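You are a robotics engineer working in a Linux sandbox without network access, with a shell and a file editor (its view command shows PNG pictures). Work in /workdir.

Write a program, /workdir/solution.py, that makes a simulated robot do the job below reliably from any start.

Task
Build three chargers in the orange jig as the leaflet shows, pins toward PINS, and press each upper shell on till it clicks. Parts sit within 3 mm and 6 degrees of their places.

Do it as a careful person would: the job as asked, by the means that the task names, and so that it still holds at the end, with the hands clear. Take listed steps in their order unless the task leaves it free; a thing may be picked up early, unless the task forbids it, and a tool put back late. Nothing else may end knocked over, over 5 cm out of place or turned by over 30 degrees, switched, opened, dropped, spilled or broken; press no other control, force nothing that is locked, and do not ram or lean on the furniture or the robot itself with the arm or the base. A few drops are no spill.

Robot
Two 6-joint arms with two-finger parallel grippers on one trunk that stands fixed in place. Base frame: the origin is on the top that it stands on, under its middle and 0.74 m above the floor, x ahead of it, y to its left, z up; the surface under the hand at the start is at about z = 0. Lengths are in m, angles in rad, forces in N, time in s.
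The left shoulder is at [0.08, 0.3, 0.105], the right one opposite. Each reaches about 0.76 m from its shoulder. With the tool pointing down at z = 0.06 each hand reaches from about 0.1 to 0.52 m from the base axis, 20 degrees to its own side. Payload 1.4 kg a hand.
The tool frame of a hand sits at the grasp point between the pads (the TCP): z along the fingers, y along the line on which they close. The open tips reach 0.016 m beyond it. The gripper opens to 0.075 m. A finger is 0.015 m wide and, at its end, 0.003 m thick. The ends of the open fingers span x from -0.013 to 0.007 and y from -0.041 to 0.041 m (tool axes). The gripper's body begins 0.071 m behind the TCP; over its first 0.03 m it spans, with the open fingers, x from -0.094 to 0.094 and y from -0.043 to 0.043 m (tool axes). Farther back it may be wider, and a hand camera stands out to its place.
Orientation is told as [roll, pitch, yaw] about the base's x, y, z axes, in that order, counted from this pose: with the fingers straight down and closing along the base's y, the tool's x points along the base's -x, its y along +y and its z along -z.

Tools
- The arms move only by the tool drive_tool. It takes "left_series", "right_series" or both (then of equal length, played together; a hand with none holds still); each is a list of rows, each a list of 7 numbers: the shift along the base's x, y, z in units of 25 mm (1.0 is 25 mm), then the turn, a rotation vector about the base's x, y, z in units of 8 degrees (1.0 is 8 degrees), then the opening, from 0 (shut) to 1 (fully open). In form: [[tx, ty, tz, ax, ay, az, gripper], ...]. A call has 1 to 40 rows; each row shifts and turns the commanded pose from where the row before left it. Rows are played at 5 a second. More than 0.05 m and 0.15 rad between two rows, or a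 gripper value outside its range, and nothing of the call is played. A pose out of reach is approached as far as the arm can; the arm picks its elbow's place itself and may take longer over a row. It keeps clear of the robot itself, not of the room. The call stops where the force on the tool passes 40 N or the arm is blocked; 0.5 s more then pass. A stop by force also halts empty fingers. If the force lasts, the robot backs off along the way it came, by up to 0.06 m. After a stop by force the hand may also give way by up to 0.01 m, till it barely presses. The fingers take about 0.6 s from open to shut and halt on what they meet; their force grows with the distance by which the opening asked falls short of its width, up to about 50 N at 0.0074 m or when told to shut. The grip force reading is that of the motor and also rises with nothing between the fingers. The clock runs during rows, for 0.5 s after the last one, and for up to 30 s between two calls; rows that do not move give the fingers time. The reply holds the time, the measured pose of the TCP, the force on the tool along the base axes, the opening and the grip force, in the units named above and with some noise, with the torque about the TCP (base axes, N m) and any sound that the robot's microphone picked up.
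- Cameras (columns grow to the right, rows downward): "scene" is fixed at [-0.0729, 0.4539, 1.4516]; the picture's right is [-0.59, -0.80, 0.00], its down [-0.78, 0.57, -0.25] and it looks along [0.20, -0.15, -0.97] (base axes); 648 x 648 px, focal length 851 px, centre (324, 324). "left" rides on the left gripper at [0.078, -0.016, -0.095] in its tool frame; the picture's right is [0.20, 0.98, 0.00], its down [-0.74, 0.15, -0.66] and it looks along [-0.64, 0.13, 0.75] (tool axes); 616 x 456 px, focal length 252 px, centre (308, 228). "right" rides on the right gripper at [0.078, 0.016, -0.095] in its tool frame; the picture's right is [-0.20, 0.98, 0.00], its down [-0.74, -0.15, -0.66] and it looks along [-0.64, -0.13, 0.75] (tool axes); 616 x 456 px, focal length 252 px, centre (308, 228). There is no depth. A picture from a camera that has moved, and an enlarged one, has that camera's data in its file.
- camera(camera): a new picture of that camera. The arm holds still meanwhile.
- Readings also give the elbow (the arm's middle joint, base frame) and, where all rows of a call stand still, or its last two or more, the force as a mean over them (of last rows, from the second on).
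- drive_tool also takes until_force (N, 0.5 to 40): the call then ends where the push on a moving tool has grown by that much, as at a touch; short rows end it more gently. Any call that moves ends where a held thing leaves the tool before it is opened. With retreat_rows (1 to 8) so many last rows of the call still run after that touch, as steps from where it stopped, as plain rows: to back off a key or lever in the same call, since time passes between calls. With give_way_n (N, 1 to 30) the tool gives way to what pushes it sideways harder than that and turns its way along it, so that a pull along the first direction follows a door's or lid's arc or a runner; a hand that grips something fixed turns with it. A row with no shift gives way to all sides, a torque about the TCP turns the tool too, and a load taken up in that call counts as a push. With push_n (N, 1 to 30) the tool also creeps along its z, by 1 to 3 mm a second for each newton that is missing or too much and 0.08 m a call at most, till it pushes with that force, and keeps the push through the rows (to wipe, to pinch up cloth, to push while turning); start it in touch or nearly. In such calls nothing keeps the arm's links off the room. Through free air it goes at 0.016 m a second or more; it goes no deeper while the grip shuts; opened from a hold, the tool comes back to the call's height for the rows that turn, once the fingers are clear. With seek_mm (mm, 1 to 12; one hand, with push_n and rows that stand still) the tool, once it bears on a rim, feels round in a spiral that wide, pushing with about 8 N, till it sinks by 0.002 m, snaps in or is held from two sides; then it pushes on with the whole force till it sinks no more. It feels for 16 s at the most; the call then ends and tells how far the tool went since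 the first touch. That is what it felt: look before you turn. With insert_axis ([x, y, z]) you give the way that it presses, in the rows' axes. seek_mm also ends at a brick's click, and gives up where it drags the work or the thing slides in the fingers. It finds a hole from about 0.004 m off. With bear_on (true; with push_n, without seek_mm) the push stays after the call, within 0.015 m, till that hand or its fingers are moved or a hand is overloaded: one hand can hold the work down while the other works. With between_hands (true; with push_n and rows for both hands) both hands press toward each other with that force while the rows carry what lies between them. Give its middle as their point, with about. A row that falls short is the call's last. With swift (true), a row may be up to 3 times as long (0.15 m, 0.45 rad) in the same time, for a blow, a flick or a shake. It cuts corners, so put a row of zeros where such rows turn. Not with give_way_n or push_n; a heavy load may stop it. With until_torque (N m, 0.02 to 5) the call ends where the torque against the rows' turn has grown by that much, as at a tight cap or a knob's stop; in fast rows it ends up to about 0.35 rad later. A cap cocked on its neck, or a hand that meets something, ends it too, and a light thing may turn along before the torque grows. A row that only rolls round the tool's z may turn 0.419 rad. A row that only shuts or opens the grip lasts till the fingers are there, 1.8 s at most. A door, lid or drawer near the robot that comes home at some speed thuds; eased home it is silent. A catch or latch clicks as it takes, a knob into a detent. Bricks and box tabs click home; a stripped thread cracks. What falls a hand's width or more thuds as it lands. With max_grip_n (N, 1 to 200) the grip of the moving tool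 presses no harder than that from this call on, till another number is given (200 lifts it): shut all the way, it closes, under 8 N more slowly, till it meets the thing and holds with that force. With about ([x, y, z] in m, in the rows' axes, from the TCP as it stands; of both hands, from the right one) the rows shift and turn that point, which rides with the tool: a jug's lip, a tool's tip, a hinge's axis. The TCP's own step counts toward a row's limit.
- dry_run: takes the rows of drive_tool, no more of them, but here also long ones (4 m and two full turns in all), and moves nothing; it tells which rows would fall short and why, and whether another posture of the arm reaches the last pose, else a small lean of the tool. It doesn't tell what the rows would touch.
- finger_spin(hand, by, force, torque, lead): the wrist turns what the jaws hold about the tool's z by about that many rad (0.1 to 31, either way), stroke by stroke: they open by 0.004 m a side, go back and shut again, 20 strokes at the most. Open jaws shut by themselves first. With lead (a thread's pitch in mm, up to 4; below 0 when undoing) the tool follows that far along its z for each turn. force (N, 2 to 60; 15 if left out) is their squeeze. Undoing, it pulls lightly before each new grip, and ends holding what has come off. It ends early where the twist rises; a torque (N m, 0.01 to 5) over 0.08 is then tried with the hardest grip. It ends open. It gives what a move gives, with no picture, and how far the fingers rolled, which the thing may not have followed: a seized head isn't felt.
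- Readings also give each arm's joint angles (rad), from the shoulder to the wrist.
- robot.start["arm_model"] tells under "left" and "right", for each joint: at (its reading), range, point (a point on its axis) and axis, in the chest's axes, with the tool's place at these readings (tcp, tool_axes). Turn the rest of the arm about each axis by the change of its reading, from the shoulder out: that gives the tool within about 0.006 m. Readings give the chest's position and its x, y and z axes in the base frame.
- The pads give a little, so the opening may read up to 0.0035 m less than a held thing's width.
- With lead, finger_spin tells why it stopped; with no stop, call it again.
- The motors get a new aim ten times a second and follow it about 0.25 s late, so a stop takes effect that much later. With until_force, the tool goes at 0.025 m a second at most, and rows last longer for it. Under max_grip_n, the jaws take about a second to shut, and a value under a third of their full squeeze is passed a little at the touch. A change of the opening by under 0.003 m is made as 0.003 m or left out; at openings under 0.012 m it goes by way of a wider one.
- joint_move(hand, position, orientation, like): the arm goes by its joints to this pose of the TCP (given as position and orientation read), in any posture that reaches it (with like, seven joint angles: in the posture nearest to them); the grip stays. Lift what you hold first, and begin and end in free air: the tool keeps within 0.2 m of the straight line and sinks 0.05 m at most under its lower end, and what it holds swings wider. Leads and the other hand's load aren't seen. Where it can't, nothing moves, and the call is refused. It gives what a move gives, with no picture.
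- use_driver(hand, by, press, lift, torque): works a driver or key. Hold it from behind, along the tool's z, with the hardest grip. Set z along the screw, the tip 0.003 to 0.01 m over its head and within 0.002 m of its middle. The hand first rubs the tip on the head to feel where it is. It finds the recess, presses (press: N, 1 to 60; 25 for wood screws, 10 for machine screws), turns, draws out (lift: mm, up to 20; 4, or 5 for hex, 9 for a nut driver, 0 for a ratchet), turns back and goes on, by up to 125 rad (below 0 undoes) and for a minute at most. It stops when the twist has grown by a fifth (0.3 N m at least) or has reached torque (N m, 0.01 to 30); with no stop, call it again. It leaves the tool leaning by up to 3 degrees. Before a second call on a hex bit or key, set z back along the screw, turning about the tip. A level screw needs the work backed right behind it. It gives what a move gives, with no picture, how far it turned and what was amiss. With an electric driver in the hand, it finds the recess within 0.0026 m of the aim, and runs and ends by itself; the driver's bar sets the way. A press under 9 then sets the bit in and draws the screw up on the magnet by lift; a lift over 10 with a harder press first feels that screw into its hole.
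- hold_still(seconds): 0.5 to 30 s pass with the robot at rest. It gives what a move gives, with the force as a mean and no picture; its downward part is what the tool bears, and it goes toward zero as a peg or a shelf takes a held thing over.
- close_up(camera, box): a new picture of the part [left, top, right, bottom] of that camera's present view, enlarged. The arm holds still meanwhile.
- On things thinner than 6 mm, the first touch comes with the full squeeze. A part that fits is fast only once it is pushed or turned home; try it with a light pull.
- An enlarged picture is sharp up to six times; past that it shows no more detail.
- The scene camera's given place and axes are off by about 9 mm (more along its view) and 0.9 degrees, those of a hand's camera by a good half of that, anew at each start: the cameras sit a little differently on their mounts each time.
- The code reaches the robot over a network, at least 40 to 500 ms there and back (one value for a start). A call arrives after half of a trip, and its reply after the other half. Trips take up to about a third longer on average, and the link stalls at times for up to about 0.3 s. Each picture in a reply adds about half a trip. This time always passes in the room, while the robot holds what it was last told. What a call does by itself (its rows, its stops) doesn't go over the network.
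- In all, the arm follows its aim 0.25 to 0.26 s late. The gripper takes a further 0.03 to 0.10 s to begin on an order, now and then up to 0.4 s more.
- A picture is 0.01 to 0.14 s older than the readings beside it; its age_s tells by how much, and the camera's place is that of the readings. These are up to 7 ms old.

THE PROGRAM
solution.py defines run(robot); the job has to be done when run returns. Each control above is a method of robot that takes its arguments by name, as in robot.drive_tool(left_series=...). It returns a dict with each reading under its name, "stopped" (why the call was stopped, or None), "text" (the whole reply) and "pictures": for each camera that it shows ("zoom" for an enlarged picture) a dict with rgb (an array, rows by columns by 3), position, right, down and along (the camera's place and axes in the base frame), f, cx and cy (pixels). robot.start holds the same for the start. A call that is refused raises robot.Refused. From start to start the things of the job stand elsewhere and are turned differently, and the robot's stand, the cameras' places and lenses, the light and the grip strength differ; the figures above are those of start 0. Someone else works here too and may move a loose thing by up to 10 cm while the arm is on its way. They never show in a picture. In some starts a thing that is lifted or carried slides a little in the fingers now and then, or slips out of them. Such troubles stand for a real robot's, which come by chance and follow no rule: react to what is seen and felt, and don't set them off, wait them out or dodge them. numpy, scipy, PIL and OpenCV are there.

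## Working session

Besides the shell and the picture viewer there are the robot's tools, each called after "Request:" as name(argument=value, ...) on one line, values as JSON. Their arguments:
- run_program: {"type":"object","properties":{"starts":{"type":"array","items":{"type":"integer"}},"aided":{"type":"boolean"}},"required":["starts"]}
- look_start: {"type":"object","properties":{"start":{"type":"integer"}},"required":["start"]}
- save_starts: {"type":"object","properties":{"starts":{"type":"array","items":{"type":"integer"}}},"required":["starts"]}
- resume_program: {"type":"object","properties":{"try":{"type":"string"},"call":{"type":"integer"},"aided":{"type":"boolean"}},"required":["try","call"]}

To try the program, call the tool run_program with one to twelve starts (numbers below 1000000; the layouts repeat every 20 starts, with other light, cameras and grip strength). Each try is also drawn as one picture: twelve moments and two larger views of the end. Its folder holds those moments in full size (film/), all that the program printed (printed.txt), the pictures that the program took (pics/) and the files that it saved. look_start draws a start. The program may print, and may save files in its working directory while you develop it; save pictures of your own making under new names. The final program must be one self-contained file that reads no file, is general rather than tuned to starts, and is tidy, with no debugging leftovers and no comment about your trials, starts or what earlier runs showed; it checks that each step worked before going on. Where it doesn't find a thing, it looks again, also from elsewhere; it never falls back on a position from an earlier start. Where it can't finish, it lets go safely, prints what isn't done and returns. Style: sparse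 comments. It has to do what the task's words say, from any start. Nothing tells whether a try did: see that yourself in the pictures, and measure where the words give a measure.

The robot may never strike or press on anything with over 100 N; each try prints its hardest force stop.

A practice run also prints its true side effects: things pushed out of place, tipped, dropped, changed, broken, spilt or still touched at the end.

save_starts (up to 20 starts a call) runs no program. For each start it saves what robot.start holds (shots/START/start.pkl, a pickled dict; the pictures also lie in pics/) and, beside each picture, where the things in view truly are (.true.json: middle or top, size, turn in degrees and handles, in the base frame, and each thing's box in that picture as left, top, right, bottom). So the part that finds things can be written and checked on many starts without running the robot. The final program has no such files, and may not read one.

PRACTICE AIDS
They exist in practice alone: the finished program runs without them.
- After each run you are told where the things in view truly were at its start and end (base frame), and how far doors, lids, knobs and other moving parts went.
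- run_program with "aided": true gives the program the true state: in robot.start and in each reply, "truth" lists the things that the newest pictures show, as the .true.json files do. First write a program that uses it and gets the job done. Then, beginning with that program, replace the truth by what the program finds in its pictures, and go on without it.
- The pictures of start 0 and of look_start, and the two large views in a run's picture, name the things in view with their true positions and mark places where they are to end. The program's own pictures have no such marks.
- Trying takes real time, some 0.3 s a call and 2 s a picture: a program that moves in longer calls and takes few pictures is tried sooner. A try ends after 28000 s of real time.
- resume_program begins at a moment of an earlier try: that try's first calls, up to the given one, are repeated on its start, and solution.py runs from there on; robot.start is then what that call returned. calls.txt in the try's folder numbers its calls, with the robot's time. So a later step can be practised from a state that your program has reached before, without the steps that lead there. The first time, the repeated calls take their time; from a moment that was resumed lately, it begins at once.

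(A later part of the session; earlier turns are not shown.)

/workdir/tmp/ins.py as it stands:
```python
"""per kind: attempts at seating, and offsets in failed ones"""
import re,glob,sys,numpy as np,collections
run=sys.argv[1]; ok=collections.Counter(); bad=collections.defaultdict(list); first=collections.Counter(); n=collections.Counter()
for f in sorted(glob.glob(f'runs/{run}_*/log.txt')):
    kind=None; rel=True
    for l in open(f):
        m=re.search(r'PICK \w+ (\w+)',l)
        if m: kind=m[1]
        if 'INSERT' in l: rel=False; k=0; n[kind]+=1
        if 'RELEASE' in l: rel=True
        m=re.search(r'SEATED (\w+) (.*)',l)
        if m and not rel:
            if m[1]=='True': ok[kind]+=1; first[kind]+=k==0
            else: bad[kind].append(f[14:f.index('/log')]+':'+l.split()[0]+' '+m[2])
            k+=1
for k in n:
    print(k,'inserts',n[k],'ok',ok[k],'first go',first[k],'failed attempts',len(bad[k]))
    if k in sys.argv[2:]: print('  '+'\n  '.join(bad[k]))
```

Request:
run_program(starts=[21,22,24,25,26,32,33,34,35,37,38,39])

```text
start 21: the program ran to its end; ended at 1420 s after 710 calls; force stops 0; side effects: none; picture: runs/022_start21/film.png
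truly, at the start (base frame, m): lower shell middle [0.275, 0.479, 0.009], turned -92.0 degrees; charger board middle [0.393, 0.474, 0.013], turned -92.0 degrees; pin block middle [0.351, -0.014, 0.014], turned -113.0 degrees; port block middle [0.463, 0.471, 0.014], turned -92.0 degrees; heat shield middle [0.411, -0.039, 0.013], turned -113.0 degrees; lower shell middle [0.278, 0.555, 0.009], turned -92.0 degrees; charger board middle [0.396, 0.55, 0.013], turned -92.0 degrees; pin block middle [0.321, -0.084, 0.014], turned -113.0 degrees; port block middle [0.466, 0.547, 0.014], turned -92.0 degrees; heat shield middle [0.381, -0.109, 0.013], turned -113.0 degrees; lower shell middle [0.281, 0.631, 0.009], turned -92.0 degrees; charger board middle [0.399, 0.626, 0.013], turned -92.0 degrees; pin block middle [0.291, -0.154, 0.014], turned -113.0 degrees; port block middle [0.469, 0.623, 0.014], turned -92.0 degrees; heat shield middle [0.352, -0.179, 0.013], turned -113.0 degrees; upper shell middle [0.255, 0.027, 0.013], turned -113.0 degrees
truly, at the end (base frame, m): lower shell middle [0.305, 0.172, 0.017], turned -90.0 degrees; charger board middle [0.305, 0.172, 0.023], turned -90.0 degrees; pin block middle [0.361, 0.328, 0.024], turned -90.0 degrees; port block middle [0.257, 0.172, 0.024], turned -90.0 degrees; heat shield middle [0.299, 0.172, 0.026], turned -90.0 degrees; lower shell middle [0.305, 0.25, 0.017], turned -90.0 degrees; charger board middle [0.306, 0.25, 0.023], turned -90.0 degrees; pin block middle [0.361, 0.251, 0.024], turned -90.0 degrees; port block middle [0.257, 0.25, 0.024], turned -90.0 degrees; heat shield middle [0.298, 0.251, 0.026], turned -90.0 degrees; lower shell middle [0.305, 0.328, 0.017], turned -90.0 degrees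; charger board middle [0.304, 0.328, 0.023], turned -90.0 degrees; pin block middle [0.36, 0.172, 0.024], turned -90.0 degrees; port block middle [0.256, 0.329, 0.024], turned -90.0 degrees; heat shield middle [0.297, 0.328, 0.026], turned -91.0 degrees; upper shell middle [0.305, 0.328, 0.031], turned -90.0 degrees
the left arm was stopped (stopped in row 7 (left hand): the held thing left the tool; the commanded pose is now the measured one); trying again
the heat shield isn't where it was; trying again
charger 1: done
charger 2: done
charger 3: done
real 1850 s, cpu 90 s

start 22: the program ran to its end; ended at 1069 s after 674 calls; force stops 0; side effects: none; picture: runs/022_start22/film.png
truly, at the start (base frame, m): lower shell middle [0.186, 0.48, 0.009], turned -95.0 degrees; charger board middle [0.304, 0.47, 0.013], turned -95.0 degrees; pin block middle [0.292, 0.01, 0.014], turned -88.0 degrees; port block middle [0.374, 0.465, 0.014], turned -95.0 degrees; heat shield middle [0.358, 0.012, 0.013], turned -88.0 degrees; lower shell middle [0.192, 0.556, 0.009], turned -95.0 degrees; charger board middle [0.31, 0.546, 0.013], turned -95.0 degrees; pin block middle [0.295, -0.066, 0.014], turned -88.0 degrees; port block middle [0.38, 0.54, 0.014], turned -95.0 degrees; heat shield middle [0.36, -0.064, 0.013], turned -88.0 degrees; lower shell middle [0.199, 0.632, 0.009], turned -95.0 degrees; charger board middle [0.316, 0.622, 0.013], turned -95.0 degrees; pin block middle [0.297, -0.142, 0.014], turned -88.0 degrees; port block middle [0.387, 0.616, 0.014], turned -95.0 degrees; heat shield middle [0.362, -0.14, 0.013], turned -88.0 degrees; upper shell middle [0.188, 0.006, 0.013], turned -88.0 degrees
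truly, at the end (base frame, m): lower shell middle [0.305, 0.172, 0.017], turned -90.0 degrees; charger board middle [0.305, 0.172, 0.023], turned -90.0 degrees; pin block middle [0.36, 0.327, 0.024], turned -90.0 degrees; port block middle [0.257, 0.172, 0.024], turned -90.0 degrees; lower shell middle [0.305, 0.25, 0.017], turned -90.0 degrees; charger board middle [0.305, 0.249, 0.023], turned -90.0 degrees; port block middle [0.257, 0.25, 0.024], turned -90.0 degrees; lower shell middle [0.305, 0.328, 0.017], turned -90.0 degrees; pin block middle [0.361, 0.172, 0.024], turned -90.0 degrees; heat shield middle [0.299, 0.249, 0.026], turned -90.0 degrees; upper shell middle [0.305, 0.328, 0.031], turned -90.0 degrees; upper shell middle [0.305, 0.25, 0.031], turned -90.0 degrees; upper shell middle [0.305, 0.172, 0.031], turned -90.0 degrees; black kitting tray middle [0.267, 0.55, 0.005], turned -95.0 degrees; load stick middle [0.263, 0.792, 0.033], turned 90.0 degrees; load stick middle [0.314, 0.792, 0.033], turned 90.0 degrees
charger 1: done
charger 2: done
charger 3: done
real 1480 s, cpu 63 s

start 24: the program ran to its end; ended at 1293 s after 939 calls; force stops 0; side effects: none; picture: runs/022_start24/film.png
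truly, at the start (base frame, m): lower shell middle [0.262, 0.272, 0.009], turned -105.0 degrees; charger board middle [0.376, 0.242, 0.013], turned -105.0 degrees; pin block middle [0.354, -0.206, 0.014], turned -94.0 degrees; port block middle [0.444, 0.224, 0.014], turned -105.0 degrees; heat shield middle [0.42, -0.211, 0.013], turned -94.0 degrees; lower shell middle [0.281, 0.346, 0.009], turned -105.0 degrees; charger board middle [0.395, 0.315, 0.013], turned -105.0 degrees; pin block middle [0.349, -0.282, 0.014], turned -94.0 degrees; port block middle [0.464, 0.297, 0.014], turned -105.0 degrees; heat shield middle [0.414, -0.287, 0.013], turned -94.0 degrees; lower shell middle [0.301, 0.419, 0.009], turned -105.0 degrees; charger board middle [0.415, 0.389, 0.013], turned -105.0 degrees; pin block middle [0.343, -0.358, 0.014], turned -94.0 degrees; port block middle [0.483, 0.371, 0.014], turned -105.0 degrees; heat shield middle [0.408, -0.363, 0.013], turned -94.0 degrees; upper shell middle [0.25, -0.198, 0.013], turned -94.0 degrees
truly, at the end (base frame, m): lower shell middle [0.305, -0.028, 0.017], turned -90.0 degrees; pin block middle [0.361, 0.128, 0.024], turned -90.0 degrees; port block middle [0.256, -0.028, 0.024], turned -90.0 degrees; heat shield middle [0.299, 0.127, 0.026], turned -90.0 degrees; lower shell middle [0.305, 0.05, 0.017], turned -90.0 degrees; pin block middle [0.361, 0.05, 0.024], turned -90.0 degrees; port block middle [0.257, 0.05, 0.024], turned -90.0 degrees; lower shell middle [0.305, 0.128, 0.017], turned -90.0 degrees; charger board middle [0.306, 0.128, 0.023], turned -90.0 degrees; pin block middle [0.361, -0.028, 0.024], turned -90.0 degrees; port block middle [0.257, 0.128, 0.024], turned -90.0 degrees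; upper shell middle [0.305, 0.128, 0.031], turned -90.0 degrees; upper shell middle [0.305, 0.05, 0.031], turned -90.0 degrees; upper shell middle [0.305, -0.028, 0.031], turned -90.0 degrees; load stick middle [0.314, 0.592, 0.033], turned 90.0 degrees; grey kitting tray middle [0.319, -0.28, 0.005], turned -94.0 degrees
the port block won't go into its seat; trying again
charger 1: done
charger 2: done
charger 3: done
real 1899 s, cpu 69 s

start 25: the program ran to its end; ended at 1940 s after 1250 calls; force stops 0; side effects: none; picture: runs/022_start25/film.png
truly, at the start (base frame, m): lower shell middle [0.248, 0.189, 0.009], turned -96.0 degrees; charger board middle [0.365, 0.177, 0.013], turned -96.0 degrees; pin block middle [0.312, -0.296, 0.014], turned -86.0 degrees; port block middle [0.436, 0.17, 0.014], turned -96.0 degrees; heat shield middle [0.377, -0.291, 0.013], turned -86.0 degrees; lower shell middle [0.255, 0.264, 0.009], turned -96.0 degrees; charger board middle [0.373, 0.253, 0.013], turned -96.0 degrees; pin block middle [0.318, -0.372, 0.014], turned -86.0 degrees; port block middle [0.443, 0.246, 0.014], turned -96.0 degrees; heat shield middle [0.383, -0.367, 0.013], turned -86.0 degrees; lower shell middle [0.263, 0.34, 0.009], turned -96.0 degrees; charger board middle [0.38, 0.328, 0.013], turned -96.0 degrees; pin block middle [0.324, -0.448, 0.014], turned -86.0 degrees; port block middle [0.451, 0.321, 0.014], turned -96.0 degrees; heat shield middle [0.389, -0.443, 0.013], turned -86.0 degrees; upper shell middle [0.208, -0.304, 0.013], turned -86.0 degrees
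truly, at the end (base frame, m): lower shell middle [0.305, -0.128, 0.017], turned -90.0 degrees; charger board middle [0.304, -0.127, 0.023], turned -90.0 degrees; pin block middle [0.362, 0.028, 0.024], turned -90.0 degrees; port block middle [0.257, -0.128, 0.024], turned -90.0 degrees; heat shield middle [0.299, 0.028, 0.026], turned -90.0 degrees; lower shell middle [0.305, -0.05, 0.017], turned -90.0 degrees; charger board middle [0.305, -0.049, 0.023], turned -90.0 degrees; pin block middle [0.361, -0.05, 0.024], turned -90.0 degrees; port block middle [0.257, -0.05, 0.024], turned -90.0 degrees; lower shell middle [0.305, 0.028, 0.017], turned -90.0 degrees; charger board middle [0.305, 0.028, 0.023], turned -90.0 degrees; pin block middle [0.361, -0.128, 0.024], turned -90.0 degrees; port block middle [0.258, 0.028, 0.024], turned -90.0 degrees; upper shell middle [0.208, -0.304, 0.013], turned -86.0 degrees; upper shell middle [0.305, -0.05, 0.031], turned -90.0 degrees; upper shell middle [0.305, -0.128, 0.031], turned -90.0 degrees
the upper shell won't go over the blocks; trying again
the upper shell won't go into its seat; trying again
the right arm was stopped (out of reach); trying again
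the right arm was stopped (out of reach); trying again
the right arm was stopped (out of reach); trying again
the right arm was stopped (out of reach); trying again
the right arm was stopped (out of reach); trying again
the right arm was stopped (out of reach); trying again
not every upper shell is in its place
charger 1: not done, it lacks its upper shell, click
charger 2: done
charger 3: done
real 2907 s, cpu 76 s

start 26: the program ran to its end; ended at 897 s after 586 calls; force stops 0; side effects: none; picture: runs/022_start26/film.png
truly, at the start (base frame, m): lower shell middle [0.231, 0.453, 0.009], turned -95.0 degrees; charger board middle [0.349, 0.443, 0.013], turned -95.0 degrees; pin block middle [0.308, 0.055, 0.014], turned -105.0 degrees; port block middle [0.419, 0.437, 0.014], turned -95.0 degrees; heat shield middle [0.371, 0.038, 0.013], turned -105.0 degrees; lower shell middle [0.238, 0.529, 0.009], turned -95.0 degrees; charger board middle [0.355, 0.519, 0.013], turned -95.0 degrees; pin block middle [0.288, -0.018, 0.014], turned -105.0 degrees; port block middle [0.426, 0.513, 0.014], turned -95.0 degrees; heat shield middle [0.351, -0.035, 0.013], turned -105.0 degrees; lower shell middle [0.244, 0.604, 0.009], turned -95.0 degrees; charger board middle [0.362, 0.595, 0.013], turned -95.0 degrees; pin block middle [0.268, -0.091, 0.014], turned -105.0 degrees; port block middle [0.432, 0.589, 0.014], turned -95.0 degrees; heat shield middle [0.331, -0.108, 0.013], turned -105.0 degrees; upper shell middle [0.207, 0.083, 0.013], turned -105.0 degrees
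truly, at the end (base frame, m): lower shell middle [0.305, 0.172, 0.017], turned -90.0 degrees; charger board middle [0.305, 0.171, 0.023], turned -90.0 degrees; pin block middle [0.361, 0.328, 0.024], turned -90.0 degrees; port block middle [0.257, 0.172, 0.024], turned -90.0 degrees; heat shield middle [0.299, 0.328, 0.026], turned -90.0 degrees; lower shell middle [0.305, 0.25, 0.017], turned -90.0 degrees; charger board middle [0.305, 0.25, 0.023], turned -90.0 degrees; pin block middle [0.361, 0.25, 0.024], turned -90.0 degrees; port block middle [0.257, 0.25, 0.024], turned -90.0 degrees; heat shield middle [0.298, 0.25, 0.026], turned -90.0 degrees; lower shell middle [0.305, 0.328, 0.017], turned -90.0 degrees; charger board middle [0.305, 0.327, 0.023], turned -90.0 degrees; pin block middle [0.361, 0.172, 0.024], turned -90.0 degrees; port block middle [0.257, 0.328, 0.024], turned -90.0 degrees; heat shield middle [0.299, 0.171, 0.026], turned -90.0 degrees; upper shell middle [0.305, 0.328, 0.031], turned -90.0 degrees
charger 1: done
charger 2: done
charger 3: done
real 1274 s, cpu 66 s

start 32: the program ran to its end; ended at 153 s after 76 calls; force stops 0; side effects: none; picture: runs/022_start32/film.png
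truly, at the start (base frame, m): lower shell middle [0.301, 0.122, 0.009], turned -70.0 degrees; charger board middle [0.411, 0.163, 0.013], turned -70.0 degrees; pin block middle [0.324, -0.313, 0.014], turned -89.0 degrees; port block middle [0.478, 0.188, 0.014], turned -70.0 degrees; heat shield middle [0.389, -0.311, 0.013], turned -89.0 degrees; lower shell middle [0.274, 0.193, 0.009], turned -70.0 degrees; charger board middle [0.385, 0.234, 0.013], turned -70.0 degrees; pin block middle [0.326, -0.389, 0.014], turned -89.0 degrees; port block middle [0.451, 0.259, 0.014], turned -70.0 degrees; heat shield middle [0.391, -0.387, 0.013], turned -89.0 degrees; lower shell middle [0.248, 0.265, 0.009], turned -70.0 degrees; charger board middle [0.359, 0.306, 0.013], turned -70.0 degrees; pin block middle [0.327, -0.465, 0.014], turned -89.0 degrees; port block middle [0.425, 0.33, 0.014], turned -70.0 degrees; heat shield middle [0.393, -0.463, 0.013], turned -89.0 degrees; upper shell middle [0.22, -0.315, 0.013], turned -89.0 degrees
truly, at the end (base frame, m): lower shell middle [0.3, 0.122, 0.009], turned -70.0 degrees; charger board middle [0.411, 0.163, 0.013], turned -70.0 degrees; pin block middle [0.324, -0.313, 0.014], turned -89.0 degrees; port block middle [0.478, 0.188, 0.014], turned -70.0 degrees; heat shield middle [0.389, -0.311, 0.013], turned -89.0 degrees; lower shell middle [0.274, 0.193, 0.009], turned -70.0 degrees; charger board middle [0.385, 0.234, 0.013], turned -70.0 degrees; pin block middle [0.326, -0.389, 0.014], turned -89.0 degrees; port block middle [0.451, 0.259, 0.014], turned -70.0 degrees; heat shield middle [0.391, -0.387, 0.013], turned -89.0 degrees; lower shell middle [0.305, -0.022, 0.017], turned -90.0 degrees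; charger board middle [0.359, 0.306, 0.013], turned -70.0 degrees; pin block middle [0.327, -0.465, 0.014], turned -89.0 degrees; port block middle [0.425, 0.33, 0.014], turned -70.0 degrees; heat shield middle [0.393, -0.463, 0.013], turned -89.0 degrees; upper shell middle [0.22, -0.315, 0.013], turned -89.0 degrees
the right arm doesn't reach; trying again
the right arm doesn't reach
the right arm doesn't reach
the right arm doesn't reach
charger 1: not done, it lacks its board, pin block, port block, heat shield, upper shell, click
charger 2: not done, it lacks its lower shell, board, pin block, port block, heat shield, upper shell, click
charger 3: not done, it lacks its lower shell, board, pin block, port block, heat shield, upper shell, click
real 239 s, cpu 21 s

start 33: the program ran to its end; ended at 1710 s after 1060 calls; force stops 0; side effects: none; picture: runs/022_start33/film.png
truly, at the start (base frame, m): lower shell middle [0.246, 0.229, 0.009], turned -82.0 degrees; charger board middle [0.363, 0.246, 0.013], turned -82.0 degrees; pin block middle [0.318, -0.15, 0.014], turned -77.0 degrees; port block middle [0.433, 0.256, 0.014], turned -82.0 degrees; heat shield middle [0.382, -0.136, 0.013], turned -77.0 degrees; lower shell middle [0.235, 0.304, 0.009], turned -82.0 degrees; charger board middle [0.352, 0.321, 0.013], turned -82.0 degrees; pin block middle [0.335, -0.224, 0.014], turned -77.0 degrees; port block middle [0.421, 0.332, 0.014], turned -82.0 degrees; heat shield middle [0.399, -0.21, 0.013], turned -77.0 degrees; lower shell middle [0.224, 0.379, 0.009], turned -82.0 degrees; charger board middle [0.34, 0.396, 0.013], turned -82.0 degrees; pin block middle [0.352, -0.299, 0.014], turned -77.0 degrees; port block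 middle [0.41, 0.407, 0.014], turned -82.0 degrees; heat shield middle [0.416, -0.284, 0.013], turned -77.0 degrees; upper shell middle [0.216, -0.174, 0.013], turned -77.0 degrees
truly, at the end (base frame, m): lower shell middle [0.305, -0.028, 0.017], turned -90.0 degrees; pin block middle [0.362, 0.128, 0.024], turned -90.0 degrees; heat shield middle [0.299, 0.128, 0.026], turned -90.0 degrees; lower shell middle [0.305, 0.05, 0.017], turned -90.0 degrees; pin block middle [0.36, 0.05, 0.024], turned -90.0 degrees; port block middle [0.256, 0.05, 0.024], turned -90.0 degrees; lower shell middle [0.305, 0.128, 0.017], turned -90.0 degrees; charger board middle [0.306, 0.128, 0.023], turned -90.0 degrees; pin block middle [0.361, -0.028, 0.024], turned -90.0 degrees; port block middle [0.257, 0.128, 0.024], turned -90.0 degrees; upper shell middle [0.305, 0.128, 0.031], turned -90.0 degrees; upper shell middle [0.305, 0.05, 0.031], turned -90.0 degrees; upper shell middle [0.305, -0.028, 0.031], turned -90.0 degrees; load stick middle [0.263, 0.592, 0.033], turned 90.0 degrees; load stick middle [0.314, 0.592, 0.033], turned 90.0 degrees; black kitting tray middle [0.309, 0.315, 0.005], turned -82.0 degrees
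the lower shell won't go into its seat; trying again
the upper shell won't go into its seat; trying again
charger 1: done
charger 2: done
charger 3: done
real 2404 s, cpu 72 s

start 34: the program ran to its end; ended at 475 s after 307 calls; force stops 0; side effects: none; picture: runs/022_start34/film.png
truly, at the start (base frame, m): lower shell middle [0.212, 0.401, 0.009], turned -99.0 degrees; charger board middle [0.329, 0.383, 0.013], turned -99.0 degrees; pin block middle [0.366, -0.099, 0.014], turned -88.0 degrees; port block middle [0.399, 0.372, 0.014], turned -99.0 degrees; heat shield middle [0.432, -0.097, 0.013], turned -88.0 degrees; lower shell middle [0.224, 0.476, 0.009], turned -99.0 degrees; charger board middle [0.341, 0.458, 0.013], turned -99.0 degrees; pin block middle [0.369, -0.175, 0.014], turned -88.0 degrees; port block middle [0.41, 0.447, 0.014], turned -99.0 degrees; heat shield middle [0.435, -0.173, 0.013], turned -88.0 degrees; lower shell middle [0.236, 0.551, 0.009], turned -99.0 degrees; charger board middle [0.352, 0.533, 0.013], turned -99.0 degrees; pin block middle [0.372, -0.251, 0.014], turned -88.0 degrees; port block middle [0.422, 0.522, 0.014], turned -99.0 degrees; heat shield middle [0.438, -0.248, 0.013], turned -88.0 degrees; upper shell middle [0.262, -0.103, 0.013], turned -88.0 degrees
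truly, at the end (base frame, m): lower shell middle [0.305, 0.072, 0.017], turned -90.0 degrees; charger board middle [0.306, 0.073, 0.023], turned -90.0 degrees; pin block middle [0.366, -0.099, 0.014], turned -88.0 degrees; port block middle [0.399, 0.372, 0.014], turned -99.0 degrees; heat shield middle [0.432, -0.097, 0.013], turned -88.0 degrees; lower shell middle [0.305, 0.15, 0.017], turned -90.0 degrees; charger board middle [0.306, 0.149, 0.023], turned -90.0 degrees; pin block middle [0.369, -0.175, 0.014], turned -88.0 degrees; port block middle [0.41, 0.447, 0.014], turned -99.0 degrees; heat shield middle [0.435, -0.173, 0.013], turned -88.0 degrees; lower shell middle [0.305, 0.228, 0.017], turned -90.0 degrees; charger board middle [0.306, 0.227, 0.023], turned -90.0 degrees; pin block middle [0.361, 0.073, 0.024], turned -90.0 degrees; port block middle [0.422, 0.522, 0.014], turned -99.0 degrees; heat shield middle [0.438, -0.248, 0.013], turned -88.0 degrees; upper shell middle [0.262, -0.103, 0.013], turned -88.0 degrees
the pin block isn't where it was; trying again
the right arm doesn't reach; trying again
the right arm doesn't reach
the right arm doesn't reach
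charger 1: not done, it lacks its pin block, port block, heat shield, upper shell, click
charger 2: not done, it lacks its pin block, port block, heat shield, upper shell, click
charger 3: not done, it lacks its port block, heat shield, upper shell, click
real 650 s, cpu 43 s

start 35: the program ran to its end; ended at 1083 s after 617 calls; force stops 0; side effects: none; picture: runs/022_start35/film.png
truly, at the start (base frame, m): lower shell middle [0.211, 0.452, 0.009], turned -83.0 degrees; charger board middle [0.329, 0.466, 0.013], turned -83.0 degrees; pin block middle [0.292, 0.027, 0.014], turned -107.0 degrees; port block middle [0.399, 0.475, 0.014], turned -83.0 degrees; heat shield middle [0.354, 0.007, 0.013], turned -107.0 degrees; lower shell middle [0.202, 0.527, 0.009], turned -83.0 degrees; charger board middle [0.319, 0.541, 0.013], turned -83.0 degrees; pin block middle [0.269, -0.046, 0.014], turned -107.0 degrees; port block middle [0.389, 0.55, 0.014], turned -83.0 degrees; heat shield middle [0.332, -0.066, 0.013], turned -107.0 degrees; lower shell middle [0.193, 0.603, 0.009], turned -83.0 degrees; charger board middle [0.31, 0.617, 0.013], turned -83.0 degrees; pin block middle [0.246, -0.118, 0.014], turned -107.0 degrees; port block middle [0.38, 0.625, 0.014], turned -83.0 degrees; heat shield middle [0.309, -0.138, 0.013], turned -107.0 degrees; upper shell middle [0.192, 0.058, 0.013], turned -107.0 degrees
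truly, at the end (base frame, m): lower shell middle [0.305, 0.172, 0.017], turned -90.0 degrees; charger board middle [0.305, 0.172, 0.023], turned -90.0 degrees; port block middle [0.257, 0.172, 0.024], turned -90.0 degrees; lower shell middle [0.305, 0.25, 0.017], turned -90.0 degrees; charger board middle [0.305, 0.249, 0.023], turned -90.0 degrees; pin block middle [0.361, 0.249, 0.024], turned -90.0 degrees; port block middle [0.257, 0.25, 0.024], turned -90.0 degrees; heat shield middle [0.298, 0.249, 0.026], turned -90.0 degrees; lower shell middle [0.305, 0.328, 0.017], turned -90.0 degrees; pin block middle [0.361, 0.171, 0.024], turned -90.0 degrees; heat shield middle [0.297, 0.171, 0.026], turned -90.0 degrees; upper shell middle [0.305, 0.328, 0.031], turned -90.0 degrees; upper shell middle [0.305, 0.25, 0.031], turned -90.0 degrees; upper shell middle [0.305, 0.172, 0.031], turned -90.0 degrees; black kitting tray middle [0.277, 0.536, 0.005], turned -83.0 degrees; load stick middle [0.263, 0.792, 0.033], turned 90.0 degrees
the heat shield isn't where it was; trying again
charger 1: done
charger 2: done
charger 3: done
real 1459 s, cpu 67 s

start 37: the program ran to its end; ended at 1789 s after 949 calls; force stops 0; side effects: none; picture: runs/022_start37/film.png
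truly, at the start (base frame, m): lower shell middle [0.211, 0.366, 0.009], turned -105.0 degrees; charger board middle [0.325, 0.335, 0.013], turned -105.0 degrees; pin block middle [0.387, -0.115, 0.014], turned -86.0 degrees; port block middle [0.393, 0.316, 0.014], turned -105.0 degrees; heat shield middle [0.452, -0.111, 0.013], turned -86.0 degrees; lower shell middle [0.231, 0.439, 0.009], turned -105.0 degrees; charger board middle [0.345, 0.408, 0.013], turned -105.0 degrees; pin block middle [0.392, -0.191, 0.014], turned -86.0 degrees; port block middle [0.413, 0.39, 0.014], turned -105.0 degrees; heat shield middle [0.457, -0.186, 0.013], turned -86.0 degrees; lower shell middle [0.251, 0.512, 0.009], turned -105.0 degrees; charger board middle [0.365, 0.481, 0.013], turned -105.0 degrees; pin block middle [0.397, -0.266, 0.014], turned -86.0 degrees; port block middle [0.433, 0.463, 0.014], turned -105.0 degrees; heat shield middle [0.462, -0.262, 0.013], turned -86.0 degrees; upper shell middle [0.283, -0.121, 0.013], turned -86.0 degrees
truly, at the end (base frame, m): lower shell middle [0.305, 0.022, 0.017], turned -90.0 degrees; port block middle [0.256, 0.1, 0.024], turned -90.0 degrees; heat shield middle [0.298, 0.177, 0.026], turned -89.0 degrees; lower shell middle [0.305, 0.1, 0.017], turned -90.0 degrees; pin block middle [0.361, 0.178, 0.024], turned -90.0 degrees; lower shell middle [0.305, 0.178, 0.017], turned -90.0 degrees; charger board middle [0.305, 0.178, 0.023], turned -90.0 degrees; pin block middle [0.361, 0.023, 0.024], turned -90.0 degrees; port block middle [0.257, 0.177, 0.024], turned -90.0 degrees; upper shell middle [0.305, 0.178, 0.031], turned -90.0 degrees; upper shell middle [0.305, 0.1, 0.032], turned -90.0 degrees;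 upper shell middle [0.305, 0.022, 0.031], turned -90.0 degrees; black kitting tray middle [0.303, 0.419, 0.005], turned -105.0 degrees; load stick middle [0.263, 0.642, 0.033], turned 90.0 degrees; load stick middle [0.314, 0.642, 0.033], turned 90.0 degrees; load stick middle [0.365, 0.642, 0.033], turned 90.0 degrees
the port block isn't where it was; trying again
the port block isn't where it was; trying again
the right arm doesn't reach; trying again
the left arm doesn't reach; trying again
the left arm doesn't reach; trying again
the left arm doesn't reach; trying again
the left arm doesn't reach; trying again
charger 1: done
charger 2: not done, it lacks its click
charger 3: done
real 2361 s, cpu 89 s

start 38: the program ran to its end; ended at 1552 s after 1111 calls; force stops 0; side effects: none; picture: runs/022_start38/film.png
truly, at the start (base frame, m): lower shell middle [0.282, 0.222, 0.009], turned -77.0 degrees; charger board middle [0.397, 0.248, 0.013], turned -77.0 degrees; pin block middle [0.362, -0.234, 0.014], turned -102.0 degrees; port block middle [0.466, 0.263, 0.014], turned -77.0 degrees; heat shield middle [0.426, -0.248, 0.013], turned -102.0 degrees; lower shell middle [0.266, 0.297, 0.009], turned -77.0 degrees; charger board middle [0.381, 0.322, 0.013], turned -77.0 degrees; pin block middle [0.346, -0.309, 0.014], turned -102.0 degrees; port block middle [0.45, 0.337, 0.014], turned -77.0 degrees; heat shield middle [0.41, -0.323, 0.013], turned -102.0 degrees; lower shell middle [0.249, 0.371, 0.009], turned -77.0 degrees; charger board middle [0.364, 0.396, 0.013], turned -77.0 degrees; pin block middle [0.33, -0.383, 0.014], turned -102.0 degrees; port block middle [0.433, 0.412, 0.014], turned -77.0 degrees; heat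 shield middle [0.393, -0.397, 0.013], turned -102.0 degrees; upper shell middle [0.26, -0.212, 0.013], turned -102.0 degrees
truly, at the end (base frame, m): lower shell middle [0.305, -0.078, 0.017], turned -90.0 degrees; pin block middle [0.361, 0.001, 0.024], turned -89.0 degrees; port block middle [0.257, -0.078, 0.024], turned -90.0 degrees; lower shell middle [0.305, 0.0, 0.017], turned -90.0 degrees; charger board middle [0.305, 0.001, 0.023], turned -90.0 degrees; pin block middle [0.361, 0.078, 0.024], turned -90.0 degrees; port block middle [0.257, 0.0, 0.024], turned -90.0 degrees; lower shell middle [0.305, 0.078, 0.017], turned -90.0 degrees; charger board middle [0.305, 0.079, 0.023], turned -90.0 degrees; port block middle [0.257, 0.078, 0.024], turned -90.0 degrees; upper shell middle [0.305, 0.078, 0.031], turned -90.0 degrees; upper shell middle [0.305, 0.0, 0.031], turned -90.0 degrees; upper shell middle [0.305, -0.078, 0.031], turned -90.0 degrees; load stick middle [0.263, 0.542, 0.033], turned 90.0 degrees; load stick middle [0.314, 0.542, 0.033], turned 90.0 degrees; load stick middle [0.263, 0.599, 0.033], turned 90.0 degrees
the board isn't where it was; trying again
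the pin block isn't where it was; trying again
the heat shield isn't where it was; trying again
charger 1: done
charger 2: done
charger 3: done
real 2342 s, cpu 106 s

start 39: the program ran to its end; ended at 1786 s after 1132 calls; force stops 0; side effects: none; picture: runs/022_start39/film.png
truly, at the start (base frame, m): lower shell middle [0.234, 0.225, 0.009], turned -102.0 degrees; charger board middle [0.349, 0.201, 0.013], turned -102.0 degrees; pin block middle [0.344, -0.271, 0.014], turned -76.0 degrees; port block middle [0.418, 0.187, 0.014], turned -102.0 degrees; heat shield middle [0.407, -0.254, 0.013], turned -76.0 degrees; lower shell middle [0.249, 0.3, 0.009], turned -102.0 degrees; charger board middle [0.365, 0.276, 0.013], turned -102.0 degrees; pin block middle [0.363, -0.344, 0.014], turned -76.0 degrees; port block middle [0.434, 0.261, 0.014], turned -102.0 degrees; heat shield middle [0.426, -0.328, 0.013], turned -76.0 degrees; lower shell middle [0.265, 0.374, 0.009], turned -102.0 degrees; charger board middle [0.38, 0.35, 0.013], turned -102.0 degrees; pin block middle [0.382, -0.418, 0.014], turned -76.0 degrees; port block middle [0.449, 0.335, 0.014], turned -102.0 degrees; heat shield middle [0.445, -0.402, 0.013], turned -76.0 degrees; upper shell middle [0.243, -0.297, 0.013], turned -76.0 degrees
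truly, at the end (base frame, m): lower shell middle [0.305, -0.128, 0.017], turned -90.0 degrees; pin block middle [0.362, 0.028, 0.024], turned -90.0 degrees; heat shield middle [0.297, 0.029, 0.026], turned -91.0 degrees; lower shell middle [0.305, -0.05, 0.017], turned -90.0 degrees; port block middle [0.257, -0.05, 0.024], turned -91.0 degrees; lower shell middle [0.305, 0.028, 0.017], turned -90.0 degrees; charger board middle [0.306, 0.029, 0.023], turned -90.0 degrees; pin block middle [0.361, -0.128, 0.024], turned -90.0 degrees; port block middle [0.257, 0.028, 0.024], turned -90.0 degrees; upper shell middle [0.296, 0.02, 0.04], turned -99.0 degrees; upper shell middle [0.305, -0.05, 0.031], turned -90.0 degrees; upper shell middle [0.305, -0.128, 0.031], turned -90.0 degrees; load stick middle [0.263, 0.492, 0.033], turned 90.0 degrees; load stick middle [0.263, 0.549, 0.033], turned 90.0 degrees; load stick middle [0.314, 0.492, 0.033], turned 90.0 degrees; load stick middle [0.314, 0.549, 0.033], turned 90.0 degrees
the lower shell won't go into its seat; trying again
the left arm was stopped (out of reach); trying again
the left arm was stopped (out of reach); trying again
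the left arm was stopped (out of reach); trying again
the left arm was stopped (out of reach); trying again
the left arm was stopped (out of reach); trying again
something is in the upper shell's way; trying again
the right arm doesn't reach
the right arm doesn't reach
the right arm was stopped (out of reach)
charger 1: not done, it lacks its upper shell, click
charger 2: done
charger 3: done
real 2563 s, cpu 77 s
```

```bash
cd /workdir && python tmp/ins.py 022 lower board pin port heat upper | cut -c1-100 | head -150
```

```text
lower inserts 38 ok 34 first go 29 failed attempts 23
  25:126 -0.0 -0.0 1.8 -11 20 -2
  25:137 -0.2 0.1 2.4 -20 30 0
  25:148 -0.4 0.2 1.8 -14 23 1
  33:106 0.4 -0.1 1.7 21 15 -3
  33:131 0.3 0.1 2.2 19 27 -0
  33:142 0.1 0.1 2.0 20 22 1
  33:157 0.3 -0.2 2.5 8 36 -2
  33:167 0.2 0.0 2.0 11 27 -1
  33:179 -0.3 -0.1 2.5 20 31 -3
  33:189 0.2 -0.1 1.8 18 20 -3
  37:81 0.4 -0.2 1.7 16 22 1
  38:74 0.2 -0.0 2.5 20 29 0
  38:87 0.3 -0.1 1.9 17 21 -2
  38:99 0.2 0.1 2.0 17 26 1
  39:58 -0.0 0.0 1.9 25 19 -3
  39:110 0.1 0.1 2.1 25 -10 1
  39:167 0.3 0.1 2.1 -18 25 2
  39:181 0.0 -0.1 2.2 -17 28 -2
  39:194 -0.1 0.1 2.0 -18 30 1
  39:207 0.2 -0.0 2.2 -18 29 -3
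  39:219 -0.3 0.1 1.6 -18 16 0
  39:235 0.3 -0.1 1.7 -16 17 0
  39:245 -0.1 -0.2 2.0 -18 27 4
board inserts 33 ok 33 first go 23 failed attempts 15
  22:118 2.1 0.4 2.1 -4 -83 -1
  22:131 2.3 0.2 1.2 4 -61 3
  22:144 -2.0 0.2 1.9 -1 63 3
  24:160 -1.1 -0.6 2.0 -1 24 5
  25:189 0.2 -1.2 3.9 3 -42 7
  34:167 1.6 -0.3 4.7 -0 -37 2
  37:142 -1.5 -0.4 2.8 -7 29 6
  37:154 3.1 0.3 -1.5 28 -70 -14
  37:214 -1.1 -0.1 2.1 4 21 2
  38:219 0.6 -0.4 5.7 -3 -5 -4
  38:230 0.3 -0.8 6.0 -6 -11 -2
  38:277 0.2 0.3 7.0 19 7 -1
  38:286 -0.2 -1.2 6.9 1 1 7
  39:336 0.3 -1.1 7.0 -13 10 4
  39:472 2.2 1.2 7.9 12 -15 -4
pin inserts 31 ok 31 first go 27 failed attempts 7
  21:241 2.8 0.4 8.5 -0 3 -2
  25:366 0.7 1.0 7.1 -0 7 -7
  25:373 1.6 1.4 6.7 3 5 10
  25:381 -0.2 1.3 12.1 7 2 -8
  34:280 1.7 2.4 8.7 15 -26 12
  34:290 1.4 2.1 8.8 5 -16 9
  39:576 1.9 1.5 7.2 -10 19 7
port inserts 31 ok 30 first go 27 failed attempts 12
  24:332 -0.4 0.0 4.8 9 16 9
  24:339 0.2 -1.0 5.8 -2 10 -2
  24:393 0.8 -0.5 8.8 3 -11 17
  24:403 1.7 -0.2 7.7 -7 11 23
  24:416 0.8 -0.7 7.3 7 16 5
  24:427 1.1 -0.7 7.3 12 21 3
  24:446 1.1 0.3 6.9 14 25 -5
  24:454 1.3 -1.2 7.6 -8 5 0
  24:465 0.6 -0.7 7.6 -6 5 -1
  33:491 -2.8 -0.3 3.3 8 34 -3
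  38:532 0.4 -0.5 7.8 14 4 14
  38:539 1.3 -0.8 7.4 23 18 -7
heat inserts 30 ok 30 first go 22 failed attempts 14
  21:510 1.9 -0.1 -0.0 -0 3 -4
  25:552 1.8 0.7 -0.0 0 1 -3
  25:619 2.4 0.3 0.0 -1 2 -7
  33:537 1.0 0.9 3.8 -4 -3 -4
  33:552 2.2 -0.1 0.1 -0 -2 1
  37:493 0.4 0.6 6.2 4 10 -11
  37:507 1.3 0.8 3.1 -2 2 -4
  37:517 -0.3 0.7 6.7 -3 4 -14
  37:608 2.0 -0.5 -0.0 0 1 3
  37:616 1.4 -0.1 0.0 1 2 12
  38:672 0.4 0.6 7.1 -2 0 -1
  38:697 1.4 1.0 0.1 -1 -0 23
  38:740 2.3 -0.1 0.0 0 -1 1
  38:773 0.5 -2.0 3.8 -1 -32 -6
upper inserts 32 ok 28 first go 22 failed attempts 34
  24:795 -1.6 0.2 2.6 -5 27 -2
  24:821 -1.5 0.1 4.5 8 -3 -3
  25:957 -0.2 0.2 2.4 -19 36 -2
  25:991 -1.1 0.4 3.0 -13 20 -1
  25:1008 -0.9 0.3 3.1 -21 22 2
  25:1041 1.0 0.6 5.0 -27 36 -1
  25:1055 0.0 0.3 3.1 -18 23 1
  25:1076 0.8 0.2 1.6 -18 36 3
  25:1084 -0.3 0.3 2.8 -14 28 1
  33:802 -1.2 -0.5 2.3 -11 39 -0
  33:813 -2.3 -0.2 3.5 13 15 2
  33:825 -0.1 0.1 4.1 1 12 -1
  33:834 -2.0 -0.4 2.7 10 33 -3
  33:848 -1.3 1.1 3.8 2 17 -1
  33:857 -1.5 -0.6 4.1 12 6 -2
  33:889 -1.6 -0.0 5.0 25 -8 -4
  33:950 0.5 0.5 3.9 -21 -1 -2
  33:959 0.3 -0.2 2.9 -1 12 -3
  37:763 -0.5 0.6 7.3 -22 2 0
  38:990 2.3 0.9 10.3 10 5 -5
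  38:1023 -1.2 0.0 1.9 1 51 2
  38:1037 -2.2 0.3 2.5 9 36 -3
  38:1067 -1.7 -0.1 2.3 -0 40 2
  38:1082 -1.4 0.3 3.3 -11 23 -2
  39:848 -0.6 -0.1 2.8 -16 32 -1
  39:857 -0.6 -0.2 2.2 -10 44 -0
  39:867 -1.4 0.2 3.0 -3 29 2
  39:882 0.1 -0.1 4.4 5 5 -2
  39:890 -0.7 -0.1 3.9 3 11 -2
  39:1022 -1.2 -0.3 4.3 5 7 -1
  39:1029 0.9 -0.4 4.6 7 6 -3
  39:1043 -1.0 0.3 2.8 -5 27 2
  39:1063 0.3 0.4 3.9 2 20 4
  39:1075 -0.6 1.2 4.1 -3 13 -3
```

```bash
cd /workdir && for s in 32 34; do grep -n -m1 -B7 "doesn't reach" runs/022_start$s/log.txt | cut -c1-200; done; grep -n -B4 "doesn't reach" runs/022_start37/log.txt | cut -c1-200 | head -40
```

```text
162-  67    223       unlike #67 lower shell 0.14 yaw 0.31
163-  68    226    r move8 111111 at [310.3 116.8  22.4] miss 2.0 -0.5 0.3 0 -3 -5 | dq [-3.  0. -1. -1.  3.  1.] sag [-2. -2.  2. -3. -1. -2.] F [2.6, 5.8, 0.8] w 61.9
164-  69    228    r move0 000011 at [310.2 116.8  22.5] miss 1.8 -0.7 -0.2 -3 -7 2 | dq [-1.  1. -1. -1.  6. -5.] sag [-2. -2.  2. -3.  1. -3.] F [2.8, 4.6, 1.4] w 62.2
165-  70    229    r move0 100101 at [311.5 116.7  23.1] miss 0.7 -0.4 -0.7 -2 -0 -3 | dq [-1.  2. -1.  1.  1.  1.] sag [-3. -2.  2. -3.  1. -3.] F [-2.6, -4.3, -2.6] w 61.9
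166-  71    232    r open 0 -> 45.6 15.9
167-  72    233     fit #72 lower shell 0.77/333 at [314.19 118.41   4.71] d -0.3 0.1 0.4 11 -6 -3
168-  72    233 INSERT right 2
169:  72    233 PRINT the right arm doesn't reach; trying again
666- 303    645     fit #303 jig 0.96/179 at [290.98 147.89  12.08] d -1.0 -0.1 0.1 1 1 3
667- 303    645     fit #303 lower shell 0.98/171 at [289.37  70.48  12.01] d -0.2 0.2 -0.0 0 -0 -5
668- 303    645   bay 2 pin block off 1.2 0.3 0.0 -0 -0 15
669- 303    645     fit #303 pin block 0.84/67 at [335.89  69.22  14.02] d -1.3 0.1 -0.0 1 -0 -4
670- 303    645   CONFIRMED -0.1 0.4 0.0 0 -1 12
671- 303    645 STOCK pin block 
672- 303    645 STOPOVER pin block[ 336.41 -180.85    4.  ] 
673: 303    645 PRINT the right arm doesn't reach; trying again
1536- 775   1959     fit #775 upper shell 0.93/171 at [260.24 103.83  22.69] d -0.1 -0.1 -0.3 10 0 3
1537- 775   1959   CONFIRMED -0.3 -0.2 0.0 2 -2 1
1538- 775   1959 CLOSE right 1
1539- 776   1962    r open 0 -> 0.0 39.7
1540: 776   1962 PRINT the right arm doesn't reach; trying again
--
1547- 782   1982    l move4 111111 at [162.3 146.6 135.8] miss -1.6 -1.9 -0.7 5 3 -4 | dq [11.  6. -2.  2.  1.  7.] sag [ 9. -1.  4. -3. -1.  4.] F [0.7, -2.2, 1.4] w 47.2
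1548- 784   1988    l move14 111111 at [179.1 440.1 135.2] miss -0.5 2.0 -0.3 5 -4 1 | dq [-7. -2.  2. -6.  1. -5.] sag [ 7. -2.  5. -5. -0.  2.] F [-1.4, -2.4, -1.9] w 47.2
1549- 785   1993    r move16 111111 at [ 160.9 -145.4  136.8] miss -0.4 0.8 -1.9 -9 6 -3 | dq [ 4. 11. -1.  1.  2.  7.] sag [-4.  6. -2.  3. -5.  2.] F [1.1, 0.7, -0.3] w 7.9
1550- 787   1999    r move16 111111 at [ 179.8 -442.   133.9] miss -1.3 -0.1 1.1 3 6 1 | dq [-2.  3. -6. 10.  2. -4.] sag [-5.  7. -4.  7. -4.  1.] F [1.3, -1.2, 1.7] w 7.9
1551: 787   2000 PRINT the left arm doesn't reach; trying again
--
1582- 810   2047    l move4 111111 at [162.2 146.  135.4] miss -1.6 -1.3 -0.4 -1 4 1 | dq [ 5.  1.  1. -0. -4.  6.] sag [12. -1.  7. -3.  1.  8.] F [0.0, -1.2, 0.6] w 55.1
1583- 812   2052    l move14 111111 at [179.9 440.1 134.8] miss -1.3 1.9 0.1 3 -8 -1 | dq [-10.  -6.   4.  -6.  -2. -11.] sag [ 8. -3.  8. -5.  0.  4.] F [-1.6, -1.9, -1.0] w 55.1
1584- 813   2057    r move16 111111 at [ 160.4 -144.2  134. ] miss 0.1 -0.5 1.0 -5 2 -2 | dq [-1.  4. -6.  8.  1.  1.] sag [-5.  8. -6.  9. -4.  1.] F [2.7, 1.1, 1.3] w 7.9
1585- 815   2062    r move16 111111 at [ 177.2 -440.   133.3] miss 1.3 -2.1 1.8 -5 -5 -3 | dq [ -3.   3. -11.   1.  -0.   1.] sag [ -6.   9. -10.  10.  -4.   1.] F [0.1, 0.1, 0.2] w 7.9
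1586: 815   2062 PRINT the left arm doesn't reach; trying again
--
1617- 838   2108    l move4 111111 at [160.7 145.8 134.6] miss -0.2 -1.1 0.4 -2 1 -1 | dq [ 2.  2. -4.  1. -2.  1.] sag [ 8. -1.  7. -6.  2.  3.] F [1.8, -2.6, 1.3] w 63.4
1618- 840   2115    l move14 111111 at [177.4 440.7 135.4] miss 1.1 1.4 -0.4 2 -4 -1 | dq [-2.  3. -2. -5. -1. -3.] sag [ 8. -0.  7. -8.  2.  2.] F [-0.3, -0.8, -0.9] w 63.4
1619- 841   2120    r move16 111111 at [ 160.5 -143.2  136.3] miss -0.0 -1.5 -1.3 -8 3 -1 | dq [-2.  3.  4.  1.  3. -2.] sag [-7. 10. -8. 10. -3.  1.] F [0.6, 1.8, -0.3] w 7.9
1620- 843   2126    r move16 111111 at [ 177.  -443.3  134.4] miss 1.5 1.2 0.6 -6 -3 2 | dq [ 9. -5.  1. -3.  2.  7.] sag [-4.  9. -8.  9. -2.  3.] F [-1.5, 2.5, -1.2] w 7.9
1621: 843   2126 PRINT the left arm doesn't reach; trying again
--
1652- 866   2174    l move4 111111 at [160.6 145.1 134.8] miss -0.1 -0.4 0.2 -1 4 -3 | dq [-0.  2. -3.  2. -3. -4.] sag [ 8. -4. 15. -9.  2.  3.] F [0.6, -1.6, 0.9] w 71.3
1653- 868   2180    l move14 111111 at [179.3 440.1 133.8] miss -0.7 1.9 1.2 -4 -8 4 | dq [-13.  -1.  -4.   1.  -8. -10.] sag [ 4. -4. 13. -9. -1. -0.] F [0.4, -1.3, -0.1] w 71.3
1654- 869   2184    r move16 111111 at [ 160.1 -142.2  136.3] miss 0.5 -2.4 -1.3 -6 3 1 | dq [-7. -0.  6.  0.  1. -8.] sag [-6.  9. -6.  9. -2.  0.] F [1.9, 0.8, 1.7] w 7.9
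1655- 871   2190    r move16 111111 at [ 177.8 -442.   134.6] miss 0.7 -0.1 0.4 0 -3 -3 | dq [-0.  0. -2. -0. -2.  3.] sag [-6.  9. -6.  9. -3.  1.] F [-1.1, 1.6, -0.4] w 7.9
1656: 871   2190 PRINT the left arm doesn't reach; trying again
```

```bash
cd /workdir && awk '$1>=118 && $1<=143' runs/022_start33/log.txt | cut -c1-200; python ov.py 022_start33 142
```

```text
 118    337    l move0 100101 at [329.  126.3  49.8] miss 0.5 -0.3 -0.1 -2 -1 5 | dq [-1. -1.  1. -3. -1.  4.] sag [-1.  3. -0. -5. -1. -0.] F [1.0, -1.1, 0.0] w 45.3
 119    338    l move0 000001 at [328.8 125.8  49.7] miss 0.2 0.2 0.1 -0 0 5 | dq [-1. -0. -0.  0. -0.  3.] sag [-1.  3. -0. -5. -1.  1.] F [-0.8, -0.1, -0.2] w 45.3
 120    339    l move0 100001 at [329.  125.9  49.7] miss 0.2 0.3 0.0 -0 -1 -3 | dq [-1. -0.  0. -1.  0. -3.] sag [-1.  3. -0. -5. -1. -0.] F [-0.6, 0.2, -0.6] w 45.3
 121    341     fit #121 jig 0.73/246 at [332.38  48.9   11.89] d 0.4 0.9 -0.1 1 1 2
 121    341     fit #121 lower shell 0.87/320 at [328.43 125.25  30.48] d -0.0 -0.0 -0.0 -2 1 1
 121    341   bay 0 lower shell off -0.8 -0.7 18.5 4 -1 3 grip -0.3 0.1 -1.1 6 12 1
 122    343    l move0 100001 at [329.1 125.9  49.6] miss 0.1 0.3 -0.0 0 -0 1 | dq [-1. -0.  0. -0.  0.  0.] sag [-1.  3. -0. -5. -1.  0.] F [-1.7, 0.4, -0.8] w 45.3
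 123    344     fit #123 jig 0.74/248 at [332.    48.32  11.86] d 0.0 0.3 -0.1 0 1 0
 123    344     fit #123 lower shell 0.86/320 at [328.78 125.85  30.48] d -0.0 -0.0 -0.0 -1 1 1
 123    344   bay 0 lower shell off -0.5 -0.1 18.5 4 -1 2 grip -0.3 0.1 -1.1 6 12 1
 124    345    l move0 010101 at [329.6 125.5  47. ] miss -0.0 0.3 -0.4 3 4 3 | dq [-1.  4. -2.  3.  1.  2.] sag [-1.  3. -0. -5. -1.  0.] F [-1.6, 0.3, 0.0] w 45.3
 125    347    l move0 010011 at [329.3 125.8  43.9] miss 0.0 0.2 -0.0 2 -1 3 | dq [ 0. -0.  1.  0.  2.  3.] sag [-1.  3. -0. -5. -1.  0.] F [-1.2, 0.7, 0.2] w 45.3
 126    348    l move0 010101 at [329.8 124.9  40.1] miss -0.0 0.7 0.6 3 -0 -1 | dq [-1. -1. -1.  3.  2. -1.] sag [-1.  3. -0. -5. -1.  0.] F [-0.1, 0.5, 0.5] w 45.3
 127    349    l move0 110000 at [330.1 125.5  38.9] miss -0.4 0.4 -1.1 2 5 1 | dq [-1.  5. -0.  1. -1.  0.] sag [-1.  3. -0. -5. -1.  0.] F [-1.2, -0.2, 1.0] w 45.3
 128    351    l move0 010100 at [330.1 125.5  36.3] miss -0.1 0.1 -1.6 3 5 0 | dq [-0.  6. -1. -0. -0. -0.] sag [-1.  3. -0. -5. -1.  0.] F [1.0, -1.0, 1.6] w 45.3
 129    352    l move0 010100 at [330.  125.6  33.1] miss 0.1 -0.1 -1.4 2 3 1 | dq [-0.  5. -0. -2. -0.  1.] sag [-1.  3. -0. -5. -1.  0.] F [-2.3, 1.1, 1.2] w 45.3
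 130    353    l move0 010100 at [330.3 125.3  32.9] miss -0.1 0.2 -4.3 5 10 -1 | dq [-1. 15. -0. -4. -1. -2.] sag [-1.  3. -0. -5. -1.  0.] F [-2.3, 0.5, 2.9] w 45.3
 131    355     fit #131 jig 0.85/332 at [332.01  48.02  11.21] d 0.0 0.0 -0.8 2 -1 2
 131    355     fit #131 lower shell 0.84/301 at [329.64 126.13  14.16] d 0.0 0.0 -0.1 0 -3 0
 131    355   bay 0 lower shell off 0.3 0.1 2.2 19 27 -0 grip -0.3 0.1 -1.1 6 12 1
 131    355   SEATED False 0.3 0.1 2.2 19 27 -0
 132    358    l move6 111111 at [329.2 125.4  50.3] miss -0.3 0.7 -0.4 2 4 -4 | dq [-1.  3. -1.  3. -0. -5.] sag [-2.  4. -1. -4. -1. -2.] F [1.0, -1.6, -1.2] w 45.3
 133    360    l move0 000001 at [329.  126.1  50. ] miss 0.1 -0.3 0.3 -1 -0 3 | dq [ 0. -0. -1.  0. -1.  3.] sag [-2.  4. -1. -4. -1. -1.] F [-2.3, 0.8, -0.5] w 45.3
 134    361     fit #134 jig 0.74/249 at [331.41  47.97  12.08] d -0.6 -0.0 0.1 -0 1 -2
 134    361     fit #134 lower shell 0.87/322 at [329.2  126.3   30.49] d 0.0 -0.0 -0.0 -1 -2 1
 134    361   bay 0 lower shell off -0.1 0.4 18.5 -0 -4 -4 grip -0.3 0.1 -1.1 6 12 1
 135    362    l move0 010001 at [329.4 126.3  46.4] miss -0.5 -0.0 0.3 1 2 1 | dq [ 1.  0. -1.  4. -0.  2.] sag [-2.  4. -1. -4. -1. -1.] F [1.0, -1.0, 0.1] w 45.3
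 136    364    l move0 010010 at [329.2 126.4  43.7] miss -0.5 -0.2 0.2 0 -1 -1 | dq [ 2. -2.  2. -1.  1.  1.] sag [-2.  4. -1. -4. -1. -1.] F [-1.9, 0.7, -0.6] w 45.3
 137    365    l move0 110101 at [329.7 125.8  39.9] miss -0.4 0.0 0.8 -0 2 2 | dq [-0. -1. -1.  4. -1.  2.] sag [-2.  4. -1. -4. -1. -1.] F [-2.5, 1.1, -0.3] w 45.3
 138    366    l move0 010001 at [329.6 126.1  37.6] miss -0.3 -0.2 0.1 -2 2 -1 | dq [-0. -0. -0.  1. -3. -1.] sag [-2.  4. -1. -4. -1. -1.] F [-2.8, 1.6, -0.1] w 45.3
 139    367    l move0 110100 at [329.6 125.5  35.3] miss -0.2 0.1 -0.7 2 2 0 | dq [ 1.  2. -0.  0.  1.  1.] sag [-2.  4. -1. -4. -1. -1.] F [-0.7, 1.5, 0.2] w 45.3
 140    369    l move0 010100 at [330.  125.6  33.2] miss -0.5 0.0 -1.6 3 5 -1 | dq [ 1.  6. -0. -0. -0. -0.] sag [-2.  4. -1. -4. -1. -1.] F [0.0, 0.7, 1.4] w 45.3
 141    370    l move0 010100 at [330.4 126.1  32.8] miss -0.6 -0.4 -4.1 3 4 -1 | dq [  2.   9.   6. -10.   0.   1.] sag [-2.  4. -1. -4. -1. -1.] F [-3.2, 2.8, 0.9] w 45.3
 142    371     fit #142 jig 0.84/333 at [332.14  48.49  11.28] d 0.2 0.5 -0.7 2 2 2
 142    371     fit #142 lower shell 0.85/301 at [329.4  126.08  13.96] d 0.1 -0.0 -0.1 -0 -12 0
 142    371   bay 0 lower shell off 0.1 0.1 2.0 20 22 1 grip -0.4 0.1 -1.2 6 24 1
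 142    371   SEATED False 0.1 0.1 2.0 20 22 1
 143    374    l move6 111111 at [331.6 127.7  50.2] miss -1.3 -1.6 -0.2 2 1 -3 | dq [ 7.  1. -0.  1.  1.  4.] sag [ 1.  4. -1. -3. -0.  1.] F [0.4, -1.0, -1.4] w 45.3
```

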